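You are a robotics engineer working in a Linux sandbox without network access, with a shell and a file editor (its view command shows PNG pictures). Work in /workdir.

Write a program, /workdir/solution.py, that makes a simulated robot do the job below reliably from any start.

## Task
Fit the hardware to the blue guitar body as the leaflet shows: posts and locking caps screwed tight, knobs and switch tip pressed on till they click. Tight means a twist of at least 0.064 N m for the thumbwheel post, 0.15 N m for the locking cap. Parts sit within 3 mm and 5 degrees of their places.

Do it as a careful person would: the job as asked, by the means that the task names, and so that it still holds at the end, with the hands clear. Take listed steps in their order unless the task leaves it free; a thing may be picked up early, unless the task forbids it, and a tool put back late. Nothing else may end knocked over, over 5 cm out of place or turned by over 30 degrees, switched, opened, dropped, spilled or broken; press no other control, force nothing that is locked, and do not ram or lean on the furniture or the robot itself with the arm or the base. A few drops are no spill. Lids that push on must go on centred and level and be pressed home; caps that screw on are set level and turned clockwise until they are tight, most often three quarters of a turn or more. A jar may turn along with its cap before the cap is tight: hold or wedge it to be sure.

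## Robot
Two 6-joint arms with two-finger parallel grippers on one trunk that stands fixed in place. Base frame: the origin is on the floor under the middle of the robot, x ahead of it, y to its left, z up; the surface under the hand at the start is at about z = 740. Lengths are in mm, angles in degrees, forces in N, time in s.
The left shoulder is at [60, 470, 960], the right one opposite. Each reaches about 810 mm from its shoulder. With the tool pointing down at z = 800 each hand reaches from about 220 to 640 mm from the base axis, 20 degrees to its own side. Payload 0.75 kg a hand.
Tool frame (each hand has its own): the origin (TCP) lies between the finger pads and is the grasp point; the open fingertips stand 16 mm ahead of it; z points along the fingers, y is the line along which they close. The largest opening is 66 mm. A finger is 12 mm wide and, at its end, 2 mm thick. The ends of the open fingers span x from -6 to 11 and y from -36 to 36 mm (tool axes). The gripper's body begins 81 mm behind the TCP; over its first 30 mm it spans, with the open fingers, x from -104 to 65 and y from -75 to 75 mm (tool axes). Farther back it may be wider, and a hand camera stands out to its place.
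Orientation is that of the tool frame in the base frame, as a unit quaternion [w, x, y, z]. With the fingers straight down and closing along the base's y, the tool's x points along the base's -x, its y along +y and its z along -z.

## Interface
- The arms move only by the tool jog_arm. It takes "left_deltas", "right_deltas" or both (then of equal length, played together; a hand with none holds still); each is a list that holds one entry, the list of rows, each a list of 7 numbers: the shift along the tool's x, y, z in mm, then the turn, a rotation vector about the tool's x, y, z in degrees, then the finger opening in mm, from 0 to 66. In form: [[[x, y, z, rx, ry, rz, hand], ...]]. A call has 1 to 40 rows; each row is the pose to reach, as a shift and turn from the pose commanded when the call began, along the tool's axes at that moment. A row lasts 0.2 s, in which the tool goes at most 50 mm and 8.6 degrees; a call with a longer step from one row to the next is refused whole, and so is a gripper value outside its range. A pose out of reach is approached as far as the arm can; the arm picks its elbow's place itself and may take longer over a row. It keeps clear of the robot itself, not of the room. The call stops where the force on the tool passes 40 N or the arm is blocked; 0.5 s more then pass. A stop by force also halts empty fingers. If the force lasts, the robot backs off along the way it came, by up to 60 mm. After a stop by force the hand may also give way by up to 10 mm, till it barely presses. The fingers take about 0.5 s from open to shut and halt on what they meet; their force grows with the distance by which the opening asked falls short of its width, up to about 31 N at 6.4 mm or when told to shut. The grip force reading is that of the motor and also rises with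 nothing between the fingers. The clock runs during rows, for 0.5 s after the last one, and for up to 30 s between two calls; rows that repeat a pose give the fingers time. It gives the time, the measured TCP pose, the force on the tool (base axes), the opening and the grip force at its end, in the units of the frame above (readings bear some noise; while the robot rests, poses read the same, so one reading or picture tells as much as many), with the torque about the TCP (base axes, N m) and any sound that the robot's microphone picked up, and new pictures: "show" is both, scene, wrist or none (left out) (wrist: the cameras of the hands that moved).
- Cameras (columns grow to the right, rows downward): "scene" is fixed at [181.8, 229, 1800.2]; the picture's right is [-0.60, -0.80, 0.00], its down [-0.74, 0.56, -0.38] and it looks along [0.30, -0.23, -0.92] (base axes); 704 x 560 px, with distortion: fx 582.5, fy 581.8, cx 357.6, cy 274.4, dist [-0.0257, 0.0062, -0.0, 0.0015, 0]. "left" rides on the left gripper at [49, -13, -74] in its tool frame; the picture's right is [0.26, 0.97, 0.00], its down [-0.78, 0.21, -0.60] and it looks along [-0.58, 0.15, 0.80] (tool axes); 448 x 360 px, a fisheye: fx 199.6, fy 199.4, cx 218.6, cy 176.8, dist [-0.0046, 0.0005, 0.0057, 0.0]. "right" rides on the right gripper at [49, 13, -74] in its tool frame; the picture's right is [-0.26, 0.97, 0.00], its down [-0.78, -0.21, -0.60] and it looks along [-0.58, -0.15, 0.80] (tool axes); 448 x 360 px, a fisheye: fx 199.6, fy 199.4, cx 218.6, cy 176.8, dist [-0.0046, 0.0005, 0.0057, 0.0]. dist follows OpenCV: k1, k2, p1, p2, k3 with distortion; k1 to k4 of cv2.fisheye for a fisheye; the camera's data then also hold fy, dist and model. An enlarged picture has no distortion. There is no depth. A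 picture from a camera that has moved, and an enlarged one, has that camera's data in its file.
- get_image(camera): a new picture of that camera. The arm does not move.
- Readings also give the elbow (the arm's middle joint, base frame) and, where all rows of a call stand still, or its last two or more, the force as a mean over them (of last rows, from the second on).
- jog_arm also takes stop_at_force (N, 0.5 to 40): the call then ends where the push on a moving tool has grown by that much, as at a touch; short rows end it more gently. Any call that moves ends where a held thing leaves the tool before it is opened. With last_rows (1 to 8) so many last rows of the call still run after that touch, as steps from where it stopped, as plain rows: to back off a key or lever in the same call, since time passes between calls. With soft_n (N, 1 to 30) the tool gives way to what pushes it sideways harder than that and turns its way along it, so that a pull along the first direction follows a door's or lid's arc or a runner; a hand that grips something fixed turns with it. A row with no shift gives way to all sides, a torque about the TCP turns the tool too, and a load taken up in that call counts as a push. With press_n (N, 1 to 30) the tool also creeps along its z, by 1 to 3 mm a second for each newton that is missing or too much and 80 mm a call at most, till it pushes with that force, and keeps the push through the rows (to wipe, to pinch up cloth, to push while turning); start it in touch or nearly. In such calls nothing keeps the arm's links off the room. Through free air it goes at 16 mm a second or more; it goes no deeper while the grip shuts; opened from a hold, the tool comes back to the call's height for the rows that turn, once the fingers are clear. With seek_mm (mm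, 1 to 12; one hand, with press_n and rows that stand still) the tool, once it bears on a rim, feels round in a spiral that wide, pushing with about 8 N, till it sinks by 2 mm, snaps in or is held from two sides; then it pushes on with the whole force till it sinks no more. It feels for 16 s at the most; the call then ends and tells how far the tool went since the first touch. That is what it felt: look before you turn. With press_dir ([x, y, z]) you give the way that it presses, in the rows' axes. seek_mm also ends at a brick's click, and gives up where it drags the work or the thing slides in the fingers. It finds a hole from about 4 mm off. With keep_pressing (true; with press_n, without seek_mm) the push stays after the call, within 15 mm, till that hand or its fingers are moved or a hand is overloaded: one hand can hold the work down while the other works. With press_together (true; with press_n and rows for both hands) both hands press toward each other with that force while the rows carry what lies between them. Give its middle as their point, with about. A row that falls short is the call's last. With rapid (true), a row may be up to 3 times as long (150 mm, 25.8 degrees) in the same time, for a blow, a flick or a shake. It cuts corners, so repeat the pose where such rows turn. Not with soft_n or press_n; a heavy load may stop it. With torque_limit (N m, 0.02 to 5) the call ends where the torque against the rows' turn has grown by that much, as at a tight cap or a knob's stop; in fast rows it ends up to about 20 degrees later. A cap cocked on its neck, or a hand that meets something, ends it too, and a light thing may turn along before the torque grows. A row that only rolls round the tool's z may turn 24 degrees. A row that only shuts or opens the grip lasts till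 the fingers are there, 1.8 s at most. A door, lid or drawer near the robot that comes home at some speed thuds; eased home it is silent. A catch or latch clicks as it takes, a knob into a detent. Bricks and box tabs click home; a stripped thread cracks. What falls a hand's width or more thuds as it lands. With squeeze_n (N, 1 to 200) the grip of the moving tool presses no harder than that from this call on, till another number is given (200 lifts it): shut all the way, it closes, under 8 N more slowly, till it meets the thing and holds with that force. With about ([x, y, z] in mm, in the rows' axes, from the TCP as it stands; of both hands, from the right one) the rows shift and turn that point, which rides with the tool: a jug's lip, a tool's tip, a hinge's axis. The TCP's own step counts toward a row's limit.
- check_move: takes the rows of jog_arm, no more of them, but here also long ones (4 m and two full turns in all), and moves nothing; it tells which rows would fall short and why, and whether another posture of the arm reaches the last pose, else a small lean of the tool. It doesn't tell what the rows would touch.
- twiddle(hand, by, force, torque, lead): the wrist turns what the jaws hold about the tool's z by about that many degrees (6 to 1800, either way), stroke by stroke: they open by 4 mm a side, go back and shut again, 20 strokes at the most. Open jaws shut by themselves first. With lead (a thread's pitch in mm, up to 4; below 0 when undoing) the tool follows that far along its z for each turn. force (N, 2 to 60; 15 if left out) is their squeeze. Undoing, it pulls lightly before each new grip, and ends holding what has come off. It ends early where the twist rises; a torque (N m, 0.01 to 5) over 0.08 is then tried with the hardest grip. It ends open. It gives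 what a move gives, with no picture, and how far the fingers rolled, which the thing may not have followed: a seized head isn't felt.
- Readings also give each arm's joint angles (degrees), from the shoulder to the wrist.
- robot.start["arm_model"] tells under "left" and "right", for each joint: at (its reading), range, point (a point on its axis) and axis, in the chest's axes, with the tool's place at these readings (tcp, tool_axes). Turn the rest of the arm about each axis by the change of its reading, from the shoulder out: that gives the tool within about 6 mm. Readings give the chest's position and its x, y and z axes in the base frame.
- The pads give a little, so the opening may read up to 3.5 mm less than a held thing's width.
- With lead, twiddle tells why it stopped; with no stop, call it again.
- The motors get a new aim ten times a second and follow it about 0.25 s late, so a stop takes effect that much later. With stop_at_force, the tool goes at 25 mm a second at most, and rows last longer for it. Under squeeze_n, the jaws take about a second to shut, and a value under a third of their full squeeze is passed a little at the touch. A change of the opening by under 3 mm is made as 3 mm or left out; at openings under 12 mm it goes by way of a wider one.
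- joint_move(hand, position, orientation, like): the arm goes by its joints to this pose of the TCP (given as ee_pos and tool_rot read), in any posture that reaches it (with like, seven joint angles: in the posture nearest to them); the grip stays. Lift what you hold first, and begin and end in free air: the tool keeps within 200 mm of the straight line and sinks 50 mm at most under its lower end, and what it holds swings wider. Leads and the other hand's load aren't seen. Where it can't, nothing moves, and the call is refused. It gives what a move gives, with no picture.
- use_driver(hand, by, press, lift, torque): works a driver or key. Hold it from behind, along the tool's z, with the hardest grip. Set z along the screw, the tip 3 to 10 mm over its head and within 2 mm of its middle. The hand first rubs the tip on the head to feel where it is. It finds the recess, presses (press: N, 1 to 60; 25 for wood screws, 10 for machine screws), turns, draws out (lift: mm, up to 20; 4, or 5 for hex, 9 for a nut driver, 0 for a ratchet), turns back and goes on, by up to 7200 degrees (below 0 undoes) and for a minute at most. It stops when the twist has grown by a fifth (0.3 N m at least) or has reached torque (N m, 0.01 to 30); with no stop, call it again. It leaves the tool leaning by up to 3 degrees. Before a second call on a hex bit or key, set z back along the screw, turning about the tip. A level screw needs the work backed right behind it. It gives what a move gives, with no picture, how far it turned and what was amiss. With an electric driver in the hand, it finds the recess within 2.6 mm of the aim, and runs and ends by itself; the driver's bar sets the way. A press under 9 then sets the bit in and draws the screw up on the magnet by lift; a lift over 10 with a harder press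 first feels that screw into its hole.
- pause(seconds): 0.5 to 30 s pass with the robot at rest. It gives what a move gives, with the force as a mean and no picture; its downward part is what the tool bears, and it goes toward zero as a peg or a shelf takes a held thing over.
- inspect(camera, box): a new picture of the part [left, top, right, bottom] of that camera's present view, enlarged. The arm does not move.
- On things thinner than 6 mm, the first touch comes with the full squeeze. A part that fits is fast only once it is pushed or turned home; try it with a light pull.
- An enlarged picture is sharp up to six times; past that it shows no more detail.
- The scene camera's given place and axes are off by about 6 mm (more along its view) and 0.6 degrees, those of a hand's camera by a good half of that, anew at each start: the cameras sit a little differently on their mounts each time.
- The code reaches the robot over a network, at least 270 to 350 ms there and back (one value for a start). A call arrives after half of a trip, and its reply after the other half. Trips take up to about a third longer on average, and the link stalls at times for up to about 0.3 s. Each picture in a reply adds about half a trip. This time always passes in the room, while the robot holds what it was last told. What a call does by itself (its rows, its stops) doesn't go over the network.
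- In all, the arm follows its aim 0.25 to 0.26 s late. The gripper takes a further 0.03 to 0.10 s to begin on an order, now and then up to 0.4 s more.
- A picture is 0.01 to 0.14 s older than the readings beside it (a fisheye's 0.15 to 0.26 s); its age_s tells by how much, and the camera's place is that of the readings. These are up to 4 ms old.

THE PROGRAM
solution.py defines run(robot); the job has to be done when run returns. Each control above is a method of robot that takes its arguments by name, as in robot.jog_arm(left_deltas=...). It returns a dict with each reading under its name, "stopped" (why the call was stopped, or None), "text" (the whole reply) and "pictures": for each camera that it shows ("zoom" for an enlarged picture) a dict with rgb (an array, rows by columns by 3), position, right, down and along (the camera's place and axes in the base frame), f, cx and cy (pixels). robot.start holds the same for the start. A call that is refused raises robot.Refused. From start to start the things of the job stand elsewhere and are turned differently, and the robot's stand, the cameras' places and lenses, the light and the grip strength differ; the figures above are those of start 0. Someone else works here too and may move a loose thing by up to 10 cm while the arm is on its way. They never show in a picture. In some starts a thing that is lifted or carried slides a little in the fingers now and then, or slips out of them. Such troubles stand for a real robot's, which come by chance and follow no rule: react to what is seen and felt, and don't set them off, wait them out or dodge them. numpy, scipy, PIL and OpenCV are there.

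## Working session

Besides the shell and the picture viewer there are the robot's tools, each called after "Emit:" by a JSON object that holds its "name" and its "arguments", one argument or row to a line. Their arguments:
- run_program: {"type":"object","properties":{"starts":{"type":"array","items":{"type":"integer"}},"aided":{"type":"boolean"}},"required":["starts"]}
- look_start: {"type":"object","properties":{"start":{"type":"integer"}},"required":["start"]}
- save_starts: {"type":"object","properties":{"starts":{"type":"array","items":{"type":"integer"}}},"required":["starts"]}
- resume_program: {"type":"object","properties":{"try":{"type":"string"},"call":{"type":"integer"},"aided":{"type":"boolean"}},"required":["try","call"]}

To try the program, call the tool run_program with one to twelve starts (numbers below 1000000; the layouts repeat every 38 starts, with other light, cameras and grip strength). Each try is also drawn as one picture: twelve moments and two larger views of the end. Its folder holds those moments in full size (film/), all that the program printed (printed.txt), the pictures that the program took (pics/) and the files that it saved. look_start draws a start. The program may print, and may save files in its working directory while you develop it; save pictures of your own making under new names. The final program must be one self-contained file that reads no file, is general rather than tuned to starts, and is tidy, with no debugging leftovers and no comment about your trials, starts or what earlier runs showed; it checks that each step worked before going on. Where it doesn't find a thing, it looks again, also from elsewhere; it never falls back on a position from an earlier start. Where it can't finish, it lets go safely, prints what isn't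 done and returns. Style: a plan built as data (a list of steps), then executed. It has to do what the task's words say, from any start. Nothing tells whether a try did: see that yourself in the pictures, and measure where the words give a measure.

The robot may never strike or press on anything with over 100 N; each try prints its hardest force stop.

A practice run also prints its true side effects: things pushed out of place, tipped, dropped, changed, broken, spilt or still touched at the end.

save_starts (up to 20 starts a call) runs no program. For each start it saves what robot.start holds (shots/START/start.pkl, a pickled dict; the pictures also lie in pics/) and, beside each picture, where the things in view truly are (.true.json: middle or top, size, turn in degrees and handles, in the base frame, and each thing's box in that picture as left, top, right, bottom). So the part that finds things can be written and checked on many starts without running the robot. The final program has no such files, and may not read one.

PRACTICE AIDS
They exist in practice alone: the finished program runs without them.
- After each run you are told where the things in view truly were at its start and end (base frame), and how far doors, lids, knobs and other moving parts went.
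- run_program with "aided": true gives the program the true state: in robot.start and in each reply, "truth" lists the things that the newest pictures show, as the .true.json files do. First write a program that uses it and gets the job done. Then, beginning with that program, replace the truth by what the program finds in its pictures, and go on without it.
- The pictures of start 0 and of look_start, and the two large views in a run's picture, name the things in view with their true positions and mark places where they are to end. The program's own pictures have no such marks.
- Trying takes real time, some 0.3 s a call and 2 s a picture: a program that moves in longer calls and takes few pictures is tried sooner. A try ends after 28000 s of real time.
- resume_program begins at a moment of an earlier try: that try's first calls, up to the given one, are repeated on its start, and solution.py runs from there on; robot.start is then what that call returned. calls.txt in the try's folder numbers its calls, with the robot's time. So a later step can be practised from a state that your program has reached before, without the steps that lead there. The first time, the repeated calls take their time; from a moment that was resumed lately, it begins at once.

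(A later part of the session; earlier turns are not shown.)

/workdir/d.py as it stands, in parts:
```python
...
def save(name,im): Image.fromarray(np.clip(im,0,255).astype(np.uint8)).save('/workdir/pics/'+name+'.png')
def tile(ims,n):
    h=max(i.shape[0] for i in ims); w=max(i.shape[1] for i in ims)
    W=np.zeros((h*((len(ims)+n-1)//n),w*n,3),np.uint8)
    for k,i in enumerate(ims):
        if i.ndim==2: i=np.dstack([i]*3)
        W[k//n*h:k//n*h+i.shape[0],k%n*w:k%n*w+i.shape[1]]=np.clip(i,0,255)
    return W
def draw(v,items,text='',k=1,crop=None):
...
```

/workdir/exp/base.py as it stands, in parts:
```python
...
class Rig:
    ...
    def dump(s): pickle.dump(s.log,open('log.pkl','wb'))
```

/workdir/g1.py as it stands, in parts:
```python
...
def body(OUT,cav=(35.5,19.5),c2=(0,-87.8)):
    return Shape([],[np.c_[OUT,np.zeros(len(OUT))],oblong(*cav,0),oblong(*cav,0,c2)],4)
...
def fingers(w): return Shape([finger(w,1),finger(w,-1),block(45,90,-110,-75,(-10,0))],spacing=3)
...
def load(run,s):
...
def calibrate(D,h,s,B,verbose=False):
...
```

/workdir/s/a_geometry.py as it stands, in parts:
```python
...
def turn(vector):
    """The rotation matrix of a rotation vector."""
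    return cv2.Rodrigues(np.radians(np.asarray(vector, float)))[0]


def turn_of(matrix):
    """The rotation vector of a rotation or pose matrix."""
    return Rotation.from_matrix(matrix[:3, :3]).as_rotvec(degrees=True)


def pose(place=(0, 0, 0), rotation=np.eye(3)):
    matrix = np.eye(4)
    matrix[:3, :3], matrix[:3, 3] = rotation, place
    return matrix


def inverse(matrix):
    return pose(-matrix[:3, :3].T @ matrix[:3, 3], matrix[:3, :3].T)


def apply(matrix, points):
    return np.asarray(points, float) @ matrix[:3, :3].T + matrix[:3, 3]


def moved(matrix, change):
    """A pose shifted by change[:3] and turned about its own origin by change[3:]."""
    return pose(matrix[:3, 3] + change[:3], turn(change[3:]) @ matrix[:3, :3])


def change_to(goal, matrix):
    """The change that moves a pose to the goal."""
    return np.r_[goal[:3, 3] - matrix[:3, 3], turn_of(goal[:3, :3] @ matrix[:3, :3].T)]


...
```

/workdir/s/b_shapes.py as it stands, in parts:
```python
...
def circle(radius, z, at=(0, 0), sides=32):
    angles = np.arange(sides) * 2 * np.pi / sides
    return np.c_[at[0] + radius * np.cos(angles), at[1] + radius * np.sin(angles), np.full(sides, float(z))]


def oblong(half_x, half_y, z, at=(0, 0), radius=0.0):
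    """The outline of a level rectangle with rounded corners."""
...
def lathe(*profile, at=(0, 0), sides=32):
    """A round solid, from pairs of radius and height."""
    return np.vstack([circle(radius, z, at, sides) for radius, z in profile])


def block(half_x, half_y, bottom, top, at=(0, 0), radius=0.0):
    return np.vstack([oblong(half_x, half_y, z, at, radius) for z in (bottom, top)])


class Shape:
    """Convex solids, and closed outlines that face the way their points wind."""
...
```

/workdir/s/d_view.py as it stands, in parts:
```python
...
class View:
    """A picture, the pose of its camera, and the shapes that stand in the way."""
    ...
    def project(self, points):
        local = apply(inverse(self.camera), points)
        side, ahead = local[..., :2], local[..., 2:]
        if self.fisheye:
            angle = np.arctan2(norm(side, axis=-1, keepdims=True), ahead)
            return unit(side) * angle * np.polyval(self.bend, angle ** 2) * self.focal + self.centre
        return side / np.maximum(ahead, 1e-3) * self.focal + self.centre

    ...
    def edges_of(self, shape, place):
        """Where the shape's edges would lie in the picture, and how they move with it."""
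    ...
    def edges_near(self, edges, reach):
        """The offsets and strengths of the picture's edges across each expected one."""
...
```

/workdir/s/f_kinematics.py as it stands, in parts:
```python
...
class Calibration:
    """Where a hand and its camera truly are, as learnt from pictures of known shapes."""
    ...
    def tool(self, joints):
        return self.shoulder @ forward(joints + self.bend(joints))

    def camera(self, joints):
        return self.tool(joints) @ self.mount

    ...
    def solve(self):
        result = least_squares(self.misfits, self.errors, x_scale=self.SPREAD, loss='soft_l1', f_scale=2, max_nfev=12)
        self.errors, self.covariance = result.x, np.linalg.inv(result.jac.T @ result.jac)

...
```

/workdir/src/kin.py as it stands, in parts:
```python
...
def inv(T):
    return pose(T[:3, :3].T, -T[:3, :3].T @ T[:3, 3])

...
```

```bash
cd /workdir && cat >> d.py <<'E'
from scipy.spatial import cKDTree
def tune(build,p0,sd,groups,reaches=(8,6,4,3,3,3),quiet=False):
    """groups: list of dict(views=[(view,key)], pose, cov, exp); build(p,key)->Shape"""
    p=np.array(p0,float); n=len(p); sd=np.broadcast_to(sd,n)
    for reach in reaches:
        keys={k for g in groups for v,k in g['views']}
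        S={k:build(p,k) for k in keys}; SP={k:[build(p+.02*np.eye(n)[j],k) for j in range(n)] for k in keys}
        H=np.diag(1/sd**2); b=(p0-p)/sd**2; subs=[]; sc=[]
        for g in groups:
            T=g['pose']; Js=[];ws=[];rs=[]
            for v,k in g['views']:
                e=v.edges_of(S[k],T)
                if not len(e.points): continue
                off,st=v.edges_near(e,reach); sg=reach/3.2; m=st*np.exp(-.5*(off/sg)**2); w=m.sum(1)/(m.sum(1)+.15)*e.weights/sg**2; r=(m*off).sum(1)/(m.sum(1)+1e-9)
                sc.append(np.average(m.max(1),weights=e.weights))
                J=np.zeros((len(r),n))
                for j in range(n):
                    e2=v.edges_of(SP[k][j],T); dd,i=cKDTree(np.c_[e2.points,abs(e2.normals)*3]).query(np.c_[e.points,abs(e.normals)*3])
                    J[:,j]=np.clip(((e2.pixels[i]-e.pixels)*e.normals).sum(1)/.02,-60,60)*(dd<3)*(abs((e2.normals[i]*e.normals).sum(1))>.98)
                    J[abs(J[:,j])>4*norm(e.slopes,axis=1),j]=0
                Js.append(np.c_[J,e.slopes,np.radians(np.cross(e.points-T[:3,3],e.slopes)),e.outward]); ws.append(w); rs.append(r)
            J=np.vstack(Js); w=np.concatenate(ws)/4; r=np.concatenate(rs)
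            A=J.T@(J*w[:,None]); c=J.T@(w*r); P=np.eye(7)/.25**2; cov=np.array(g['cov'],float); P[:6,:6]=np.linalg.inv(np.diag(cov**2) if cov.ndim==1 else cov)
            A[n:,n:]+=P; c[n:]+=P@np.r_[change_to(g['exp'],T),0]
            H+=A[:n,:n]-A[:n,n:]@np.linalg.solve(A[n:,n:],A[n:,:n]); b+=c[:n]-A[:n,n:]@np.linalg.solve(A[n:,n:],c[n:]); subs.append((A,c))
        x=np.linalg.solve(H,b); p+=x
        for g,(A,c) in zip(groups,subs):
            y=np.linalg.solve(A[n:,n:],c[n:]-A[n:,:n]@x); g['pose']=moved(g['pose'],y[:6]); g['bloom']=y[6]
    if not quiet: print('p',p,'\n  sd',np.sqrt(np.diag(np.linalg.inv(H))),'score',np.mean(sc).round(2))
    return p
E
cat > g4.py <<'E'
from g1 import *
O=np.load('outline2.npy')*1.0023; B=body(O,(35.5,19.5),(0,-88))
Calibration.SPREAD[:]=np.r_[40,40,4,2,.7,.8,3,3,3,1e-3,.05,.1,.3,.3,.3,3.5,3.5,4,.3,.3,.3]
ALL=[]
for run,S in (('007',(2,4,6,8,10,11,12,15,18,19)),('004',(0,))):
    for s in S:
        D=load(run,s)
        for h in SIDES:
            c,used=calibrate(D[h],h,s,B); ALL.append((run,s,h,c,[(d,f) for d,v,f in used],[d for d in D[h] if d['tag']=='fing']))
pickle.dump(ALL,open('all.pkl','wb'))
E
python g4.py; cat > g5.py <<'E'
from g1 import *
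ALL=pickle.load(open('all.pkl','rb'))
def build(p,w):
    a0,a1,yi,b0,b1,yb,t,c1,yo,d1,zt=p
    P=np.array([(a0,yi,zt),(a1,yi,zt),(b0,yb,-9),(b1,yb,-9),(a0+.5,t,zt),(c1,t,zt),(b0,yo,-9),(d1,yo,-9)])
    S=Shape([(P+[0,w/2,0])*[1,s,1] for s in (1,-1)],spacing=1.5)
    keep=S.points[:,2]>-8.5
    for a in ('points','steps','left','right','sharp'): setattr(S,a,getattr(S,a)[keep])
    return S
p0=[-2.5,8,0,-10.7,16.2,2.2,1.5,8,11,16.2,16]
G=[]
for run,s,h,c,used,fing in ALL:
    if fing:
        vs=[(View(d['p'],c.mount),round(d['w'],1)) for d in fing]
        cov=np.diag([.1,.1,.1,.15,.15,.5])**2; cov[:3,:3]+=c.covariance[15:18,15:18]
        T=np.eye(4)
        T=fit([vs[1][0]],build(p0,vs[1][1]),T,cov*4,30).pose
        G.append(dict(views=vs,pose=T,exp=np.eye(4),cov=cov))
print([g['views'][0][1] for g in G],[g['views'][1][1] for g in G])
p=tune(build,p0,[3]*10+[1],G,(20,14,10,8,6,4,3,3,3))
for g in G: print(change_to(g['pose'],np.eye(4)),round(g['bloom'],2))
save('a',tile([draw(v,[(build(p,w),g['pose'])]) for g in G[2:6] for v,w in g['views']],4))
E
python g5.py
```

```text
[66.0, 66.0, 65.9, 65.9, 66.0, 66.0, 66.0, 66.0, 66.1, 66.1, 65.9, 65.9, 66.0, 66.0, 66.1, 66.1, 65.9, 65.9, 65.9, 65.9] [19.8, 19.8, 19.9, 19.9, 20.5, 20.1, 20.2, 20.2, 20.2, 19.6, 19.8, 19.9, 20.2, 20.2, 19.6, 19.6, 19.9, 19.5, 19.7, 19.7]
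p [-1.76  8.51 -0.1  -8.86 16.74  1.55  1.9   7.98 12.13 12.89 14.73] 
  sd [0.1  0.08 0.02 0.13 0.11 0.04 0.11 0.09 0.33 0.2  0.22] score 0.7
[-0.03  0.31 -0.12  0.08 -0.12  0.41] -0.33
[-0.18  0.5   0.86  0.09 -0.01  0.03] -0.08
[ 0.58  0.93  1.06  0.18 -0.08  0.23] -0.34
[-0.15  0.55 -0.61  0.09  0.12 -0.17] -0.14
[ 0.05  1.27  0.06  0.26 -0.11  0.65] -0.29
[-0.08  0.47  0.91  0.01  0.09 -0.08] -0.03
[-0.25  0.65  0.73 -0.07 -0.05  0.57] -0.13
[-0.35  0.4  -0.45  0.01 -0.01 -0.09] -0.16
[-0.23  0.5  -0.14  0.08  0.11  0.62] -0.14
[-0.3   0.26  0.29 -0.05  0.03 -0.41] -0.16
[ 0.08  0.54 -0.02 -0.01 -0.01  0.39] -0.18
[-0.    0.25 -0.7   0.14  0.02 -0.21] -0.05
[ 0.09  0.57 -0.55 -0.12 -0.01  0.61] -0.19
[-0.11  0.24  0.54  0.03  0.06 -0.48] -0.15
[ 0.15  0.58  0.55 -0.13 -0.    0.3 ] -0.11
[-0.05  0.45 -0.22 -0.05 -0.14 -0.56] -0.35
[ 0.22  0.44 -1.1  -0.05 -0.02  0.5 ] -0.29
[-0.15  0.62 -0.63  0.03  0.11 -0.41] -0.21
[ 0.31  0.55 -1.22  0.04  0.1   0.28] -0.16
[ 0.09  0.58  0.35 -0.03 -0.08  0.02] -0.26
```

View /workdir/pics/a.png

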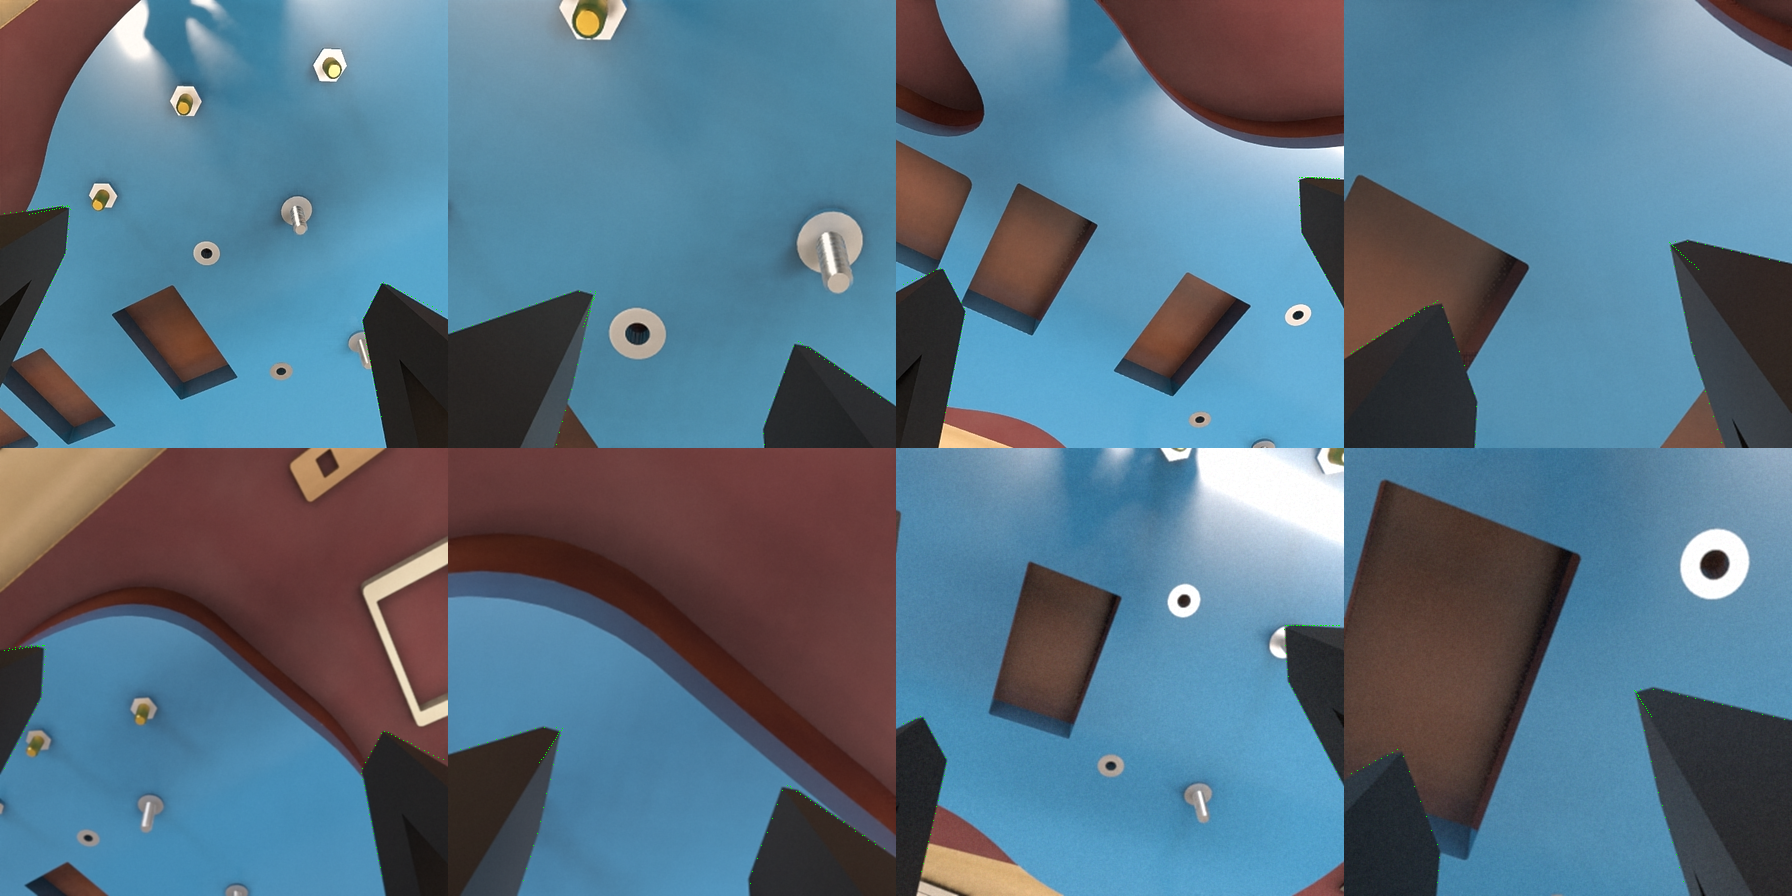

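```bash
cd /workdir && cat > g5.py <<'E'
from g1 import *
ALL=pickle.load(open('all.pkl','rb'))
def build(p,w):
    out=[]
    for s,(a0,a1,yi,b0,b1,yb,t,c1,yo,d1) in zip((1,-1),np.reshape(p,(2,-1))):
        zt=16
        P=np.array([(a0,yi,zt),(a1,yi,zt),(b0,yb,-9),(b1,yb,-9),(a0+.5,t,zt),(c1,t,zt),(b0,yo,-9),(d1,yo,-9)]); out.append((P+[0,w/2,0])*[1,s,1])
    S=Shape(out,spacing=1.5)
    keep=S.points[:,2]>-8.5
    for a in ('points','steps','left','right','sharp'): setattr(S,a,getattr(S,a)[keep])
    return S
p0=np.array([-1.76,8.51,-0.1,-8.86,16.74,1.55,1.9,7.98,12.13,12.89]*2)
G=[]
for run,s,h,c,used,fing in ALL:
    if fing:
        vs=[(View(d['p'],c.mount),round(d['w'],1)) for d in fing]
        cov=np.diag([.1,.1,.5,.15,.15,.4])**2; cov[:3,:3]+=c.covariance[15:18,15:18]
        E=pose((0,0,-1.27)); T=fit([v for v,w in vs[1:]],build(p0,vs[1][1]),E,cov*4,20).pose
        G.append(dict(views=vs,pose=T,exp=E,cov=cov))
p=tune(build,p0,3,G,(10,8,6,4,3,3,3))
print(p.reshape(2,-1))
A=np.array([change_to(g['pose'],np.eye(4)) for g in G]); print(A[::2].mean(0),A[::2].std(0),A[1::2].mean(0),A[1::2].std(0))
E
python g5.py
```

```text
p [-1.77  8.51  0.38 -9.35 17.16  2.16  2.51  7.93 13.32 13.12 -1.77  8.49 -0.59 -9.13 17.21  1.08  1.33  7.99 12.28 12.99] 
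  sd [0.1  0.07 0.09 0.15 0.07 0.1  0.18 0.08 0.28 0.09 0.11 0.07 0.09 0.16 0.08 0.1  0.18 0.1  0.48 0.29] score 0.7
[[-1.77  8.51  0.38 -9.35 17.16  2.16  2.51  7.93 13.32 13.12]
 [-1.77  8.49 -0.59 -9.13 17.21  1.08  1.33  7.99 12.28 12.99]]
[ 0.13  0.13 -1.35 -0.01 -0.03  0.45] [0.23 0.26 0.71 0.14 0.08 0.13] [-0.12 -0.05 -1.29  0.01  0.03 -0.22] [0.13 0.14 0.6  0.07 0.08 0.21]
```

```bash
cd /workdir && cat > g6.py <<'E'
from g1 import *
ALL=pickle.load(open('all.pkl','rb'))
O=np.load('outline2.npy')*1.0023; B=body(O,(35.5,19.5),(0,-88))
V=[];Vz=[]
for run,s,h,c,used,fing in ALL:
    if run!='007': continue
    for d in [d for d,f in used]+fing:
        v=View(d['p'],c.camera(d['q']),[(fingers(d['w']),c.tool(d['q']),3)])
        f=fit([v],B,np.eye(4),[1,1,1,.2,.2,.2],5); G=inverse(f.pose); v.camera=G@v.camera; v.screens=[(fingers(d['w']),G@c.tool(d['q']),3)]
        (Vz if d['zoom'] else V).append(v)
def groups(V): return [dict(views=[(v,0)],pose=np.eye(4),exp=np.eye(4),cov=[.15,.15,.15,.01,.01,.01]) for v in V]
def safe(build,p,V,n=8): return [v for v in V if v.edges_of(build(p,0),np.eye(4)).weights.sum()>n]
hull=Shape([np.vstack([np.c_[O,np.full(len(O),z)] for z in (0,-44)])],spacing=50)
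if sys.argv[1]=='mat':
    for v in V: v.screens.append((hull,np.eye(4),3))
    def mat(p,k): return Shape([],[oblong(p[0],p[1],p[4],p[2:4])],8)
    p0=[168,427,-2,-3,-44]; W=safe(mat,p0,V[::2]); p=tune(mat,p0,5,groups(W),(10,6,4,3,3))
    def holder(p,k): return Shape([block(p[0],p[1],-44,p[4],p[2:4],1.5)],[circle(p[5],p[4],(p[2],p[3]+s*p[6]),16) for s in (1,-1)],2)
    def strip(p,k): return Shape([block(p[0],p[1],-44,p[4],p[2:4],1.5)],spacing=3)
    p1=[7,35,0,-275,-29,2.7,22]; W=safe(holder,p1,V,20); p1=tune(holder,p1,5,groups(W),(10,6,4,3,3))
    p2=[9,85,-127,320,-41]; W2=safe(strip,p2,V,30); p2=tune(strip,p2,5,groups(W2),(10,6,4,3,3))
    save('a',tile([draw(v,[(mat(p,0),np.eye(4)),(holder(p1,0),np.eye(4)),(strip(p2,0),np.eye(4))]) for v in W[:4]+W2[:4]],4))
else:
    def bush(p,k): return Shape([],[circle(r,p[5],(s*p[0]+p[1],p[2])) for s in (1,-1) for r in p[3:5]])
    def stud(p,k): return Shape([q for s in (1,-1) for q in (lathe((p[3],0),(p[3],p[4]),at=(s*p[0]+p[1],p[2])),lathe((p[5],p[4]),(p[5],p[6]-1),(p[5]-.8,p[6]),at=(s*p[0]+p[1],p[2])))])
    def pots(p,k): return Shape([q for at in np.reshape(p[:6],(3,2)) for q in (lathe((p[6],0),(p[6],p[7]),at=at,sides=6),lathe((p[8],p[7]),(p[8],p[9]-1),(p[8]-.8,p[9]),at=at))])
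    def switch(p,k): return Shape([lathe((p[2],0),(p[2],p[3]),at=p[:2]),lathe((p[4],p[3]),(p[4],p[5]),at=p[:2]),lathe((p[6],p[5]),(p[6],p[7]),at=p[:2])])
    out=[]
    for b,p0 in ((bush,[43,0,44,6.5,2.7,.1]),(stud,[43,0,91.5,7,2,3,24]),(pots,[-92,17,-108,71,-92,127,7,2.5,3,17]),(switch,[78,-144,16,1,7,4,1.6,16])):
        W=safe(b,p0,Vz+V[::2]); print(len(W)); p=tune(b,p0,3,groups(W),(6,4,3,3,3)); out.append((b(p,0),np.eye(4)))
    save('a',tile([draw(v,out) for v in Vz[:16:2]],4))
E
python g6.py mat; cp pics/a.png pics/b.png; python g6.py fit
```

```text
p [168.82 429.22   0.1   -3.8  -44.1 ] 
  sd [0.11 0.16 0.08 0.12 0.17] score 0.83
p [   5.98   36.12   -2.64 -277.01  -30.63    6.61   23.42] 
  sd [0.14 0.75 0.15 0.47 0.4  0.26 0.57] score 0.28
p [   8.98   83.99 -125.08  321.23  -39.62] 
  sd [0.09 0.32 0.08 0.34 0.36] score 0.88
100
p [42.9   0.18 43.96  6.56  2.7   0.16] 
  sd [0.04 0.06 0.04 0.02 0.04 0.09] score 0.8
107
p [42.99  0.26 91.91  6.99  1.97  2.62 22.64] 
  sd [0.04 0.05 0.04 0.03 0.09 0.03 0.11] score 0.59
82
p [ -91.96   17.93 -107.86   71.78  -91.87  127.81    6.44    2.83    2.74   15.38] 
  sd [0.05 0.06 0.05 0.05 0.05 0.05 0.03 0.11 0.02 0.11] score 0.59
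55
p [  78.17 -144.13   16.12    0.78    7.01    1.81    1.85   14.84] 
  sd [0.15 0.13 0.11 0.15 0.18 0.25 0.25 0.48] score 0.75
```

View /workdir/pics/b.png

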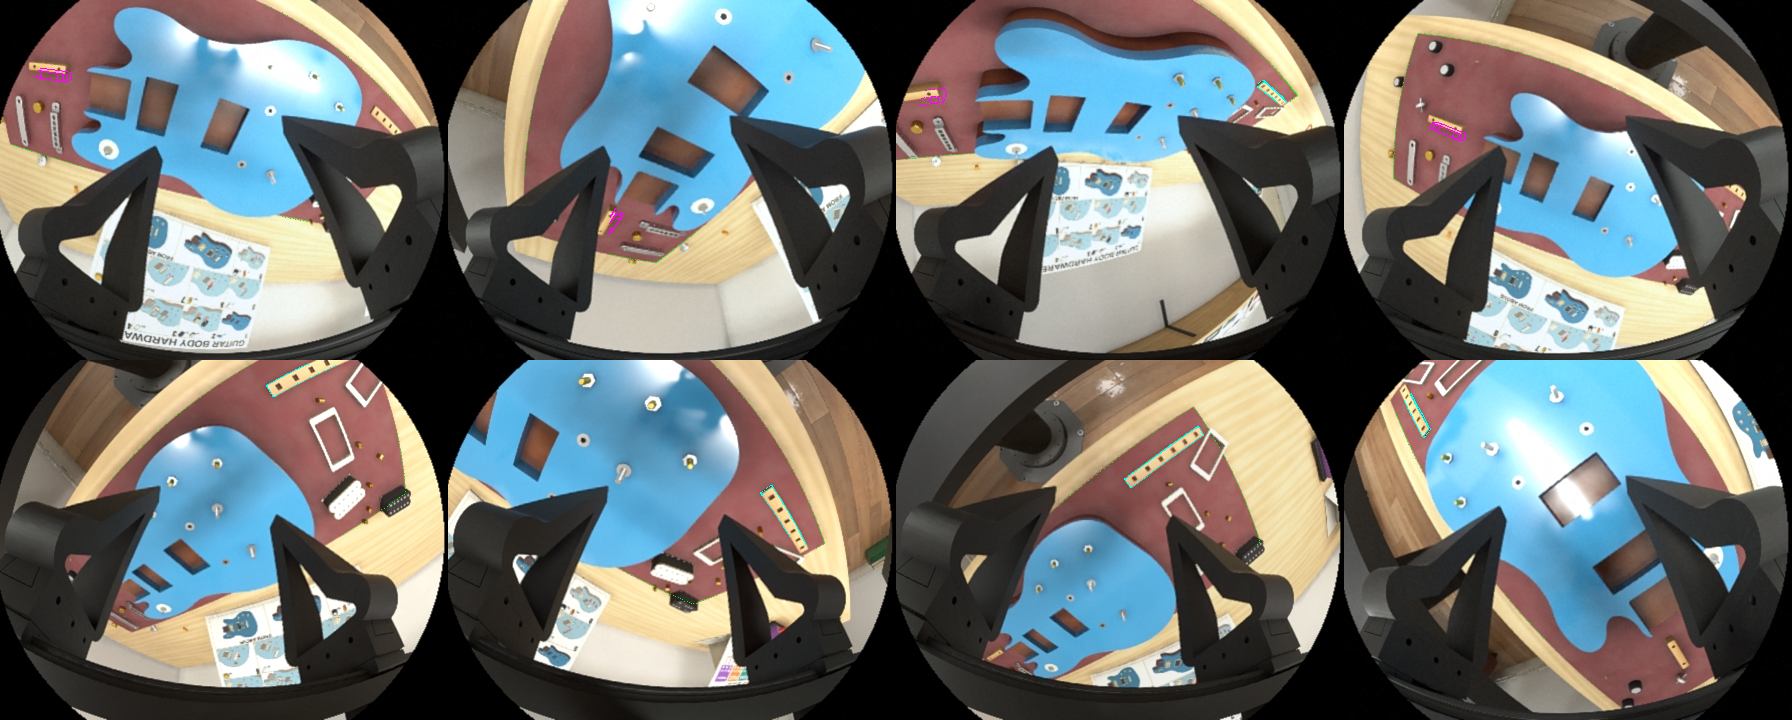

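```bash
cd /workdir && cat > g7.py <<'E'
from g1 import *
ALL=pickle.load(open('all.pkl','rb'))
C={h:c for run,s,h,c,u,f in ALL if run=='004'}
D=load('005',0); Zs=[]
for h in SIDES:
    for d in D[h]:
        if d['zoom']: v=View(d['p'],C[h].camera(d['q']),[(fingers(d['w']),C[h].tool(d['q']),3)]); Zs.append(v)
def G(i,p,R,cov=(1.5,1.5,.7,.2,.2,3)):
    return [dict(views=[(Zs[k],0)],pose=pose(p,R),exp=pose(p,R),cov=cov) for k in i]
def W(x,y,z): return np.array([x-445,y+6,z-793.])
def saddle(p,k):
    a,b,h,a2,b2,H=p; return Shape([np.vstack([block(a,b,0,h),oblong(a2,b2,H)])],spacing=.5)
def ring(p,k):
    a,b,r,ai,bi,h=p; return Shape([block(a,b,0,h,radius=r)],[oblong(ai,bi,h)],2)
def pickup(p,k):
    a,b,t,a1,b1,r1,h1,a2,b2,yc,h2,pit,pr,h3=p
    return Shape([block(a,b,0,t),block(a1,b1,t,h1,radius=r1)]+[block(a2,b2,h1,h2,(0,s*yc),b2-.01) for s in (1,-1)],[circle(pr,h3,((i-2.5)*pit,s*yc),12) for i in range(6) for s in (1,-1)],1.5)
def bridge(p,k):
    a,b,h,a1,b1,H,pit,pa,pb,r=p
    return Shape([block(a,b,0,h,radius=b-1),block(a1,b1,h,H,radius=1)],[oblong(pa,pb,H,((i-2.5)*pit,0)) for i in range(6)]+[circle(r,h,(s*43,0),16) for s in (1,-1)],1)
def tail(p,k):
    a,b,h,r,rr=p; return Shape([block(a,b,0,h,radius=rr)],[circle(r,h,(s*43,0),16) for s in (1,-1)],1.5)
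def post(p,k):
    r0,z1,R,z2,r2,H,c=p; return Shape([lathe((r0,0),(r0,z1)),lathe((R,z1),(R,z2)),lathe((r2,z2),(r2,H-1.5),(r2-c,H))])
def cap(p,k):
    R,h,r,H=p; return Shape([lathe((R,0),(R,h),(r,H))])
def knob(p,k):
    R,R2,h,r,H,rs=p; return Shape([lathe((R,0),(R2,h),(r,H))],[circle(rs,H+.1)])
def tip(p,k):
    r0,r1,h,r2,H=p; return Shape([lathe((r0,0),(r1,h),(r2,H))],[circle(2.3,0)[::-1]],.7)
def lying(c,yaw,half): R=turn(Z*yaw)@turn(Y*90); return c-R[:,2]*half,R
J={'saddle':(saddle,[4,3,10.5,3.5,.6,14],[.1,.1,2,1,1,.1],G((0,2,3),W(489,276,749),turn(Z*149))),
 'ring':(ring,[45,23.5,3,35.5,19.5,7],[.1,.1,2,2,2,.2],G((4,5,6),W(402,255,749),turn(Z*60))),
 'pickup':(pickup,[35,19,1.5,34,18,4,24,34,9,9,26.5,10.2,2.3,27],[.1,.1,1,2,2,3,3,2,2,2,1,1,1,.2],G((8,),W(637,371,740),turn(Z*95))+G((7,),W(640,252,744.5),turn(Z*11)@turn(Y*8),(1.5,1.5,1,2,3,3))),
 'bridge':(bridge,[51,7,6,34,8,12,10.4,4.3,3.3,2.4],[.1,1,2,3,.3,.2,1,1,1,1],G((14,15,16,17,18,20),W(526,-266,749),turn(Z*-13))),
 'tail':(tail,[53,9,13,3.7,8],[.1,.3,.2,1,1],G((14,16,18,19,20),W(537,-325,749),turn(Z*20))),
 'post':(post,[2.5,9,11,15,2,27,.7],[1,2,.1,2,1,.2,1],G((21,22,24),*lying(W(317,-303,760),-24+180,13.5),(2,2,1,1,1,8))),
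 'cap':(cap,[10,10.5,8.5,12],[.1,2,2,.2],G((19,23),W(513,-434,749),np.eye(3))),
 'knob':(knob,[11,11,14,9.5,16,7.5],2,G((24,26,30,33),W(376,-280,749),np.eye(3))),
 'tip':(tip,[3.7,4.7,13,3.3,18],2,G((25,26,27),*lying(W(335,-238,753.5),190,9),(2,2,.5,2,2,15))),
}
ims=[]
for name in sys.argv[1:]:
    b,p0,sd,gs=J[name]; S=b(p0,0)
    for g in gs:
        v=g['views'][0][0]; best=None
        for yaw in ((0,) if name not in('post','tip') else range(0,360,20)):
            c=apply(g['pose'],(0,0,S.points[:,2].max()/2)); T=pose(c)@pose(rotation=turn(Z*yaw))@pose(-c)@g['pose']
            for dx,dy in itertools.product((-3,0,3),repeat=2):
                f=fit([v],S,pose((dx,dy,0))@T,np.array(g['cov'])*[2,2,1,1,1,1],10)
                if best is None or f.score>best.score: best=f
        g['pose']=g['exp']=best.pose
    print(name); p=tune(b,p0,sd,gs,(6,5,4,3,3,3)); S=b(p,0)
    for g in gs:
        v=g['views'][0][0]; print('   ',g['pose'][:3,3],turn_of(g['pose']),round(g['bloom'],2)); u=v.project(apply(g['pose'],S.points)); k=min(4,360/np.ptp(u,axis=0).max()); k=max(k,1)
        ims.append(draw(v,[(S,g['pose'])],name,k,(np.clip(u,0,448).mean(0),222)))
save('a',tile(ims,4))
E
python g7.py saddle ring pickup post
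```

```text
saddle
p [ 3.93  3.02 11.17  3.82  0.58 13.98] 
  sd [0.03 0.04 0.09 0.05 0.05 0.07] score 0.53
    [ 48.18 283.79 -42.79] [  0.15   0.95 149.43] -0.06
    [ 47.66 282.67 -43.29] [ -0.04  -0.4  156.2 ] -0.0
    [ 46.48 285.09 -44.88] [  0.09  -0.15 148.79] 0.1
ring
p [45.02 23.49  2.98 35.63 19.54  6.81] 
  sd [0.09 0.08 0.45 0.12 0.09 0.1 ] score 0.96
    [-39.92 261.51 -43.71] [ 0.01 -0.01 59.68] 0.08
    [-39.45 261.64 -43.74] [-0.07 -0.05 59.68] 0.02
    [-39.44 262.   -43.32] [-0.23 -0.22 59.7 ] -0.05
pickup
p [34.95 18.99  0.9  34.17 18.93  6.96 23.28 35.07  9.42  9.45 26.07 10.13  2.35 26.86] 
  sd [0.09 0.09 0.22 0.24 0.16 0.64 0.21 0.22 0.13 0.09 0.21 0.1  0.12 0.16] score 0.66
    [193.73 379.28 -51.54] [-0.4  -0.57 94.72] -0.12
    [199.51 258.75 -49.41] [-0.29  6.85 12.58] 0.05
post
p [ 2.34  8.87 10.96 14.81  2.04 26.96  0.82] 
  sd [0.07 0.16 0.07 0.15 0.05 0.16 0.38] score 0.42
    [-114.02 -303.93  -38.49] [-106.31   36.09  104.97] -0.13
    [-133.97 -287.61  -33.4 ] [ 28.38  89.84 -25.49] 0.03
    [-113.92 -302.42  -32.93] [-105.97   36.41  105.2 ] -0.02
```

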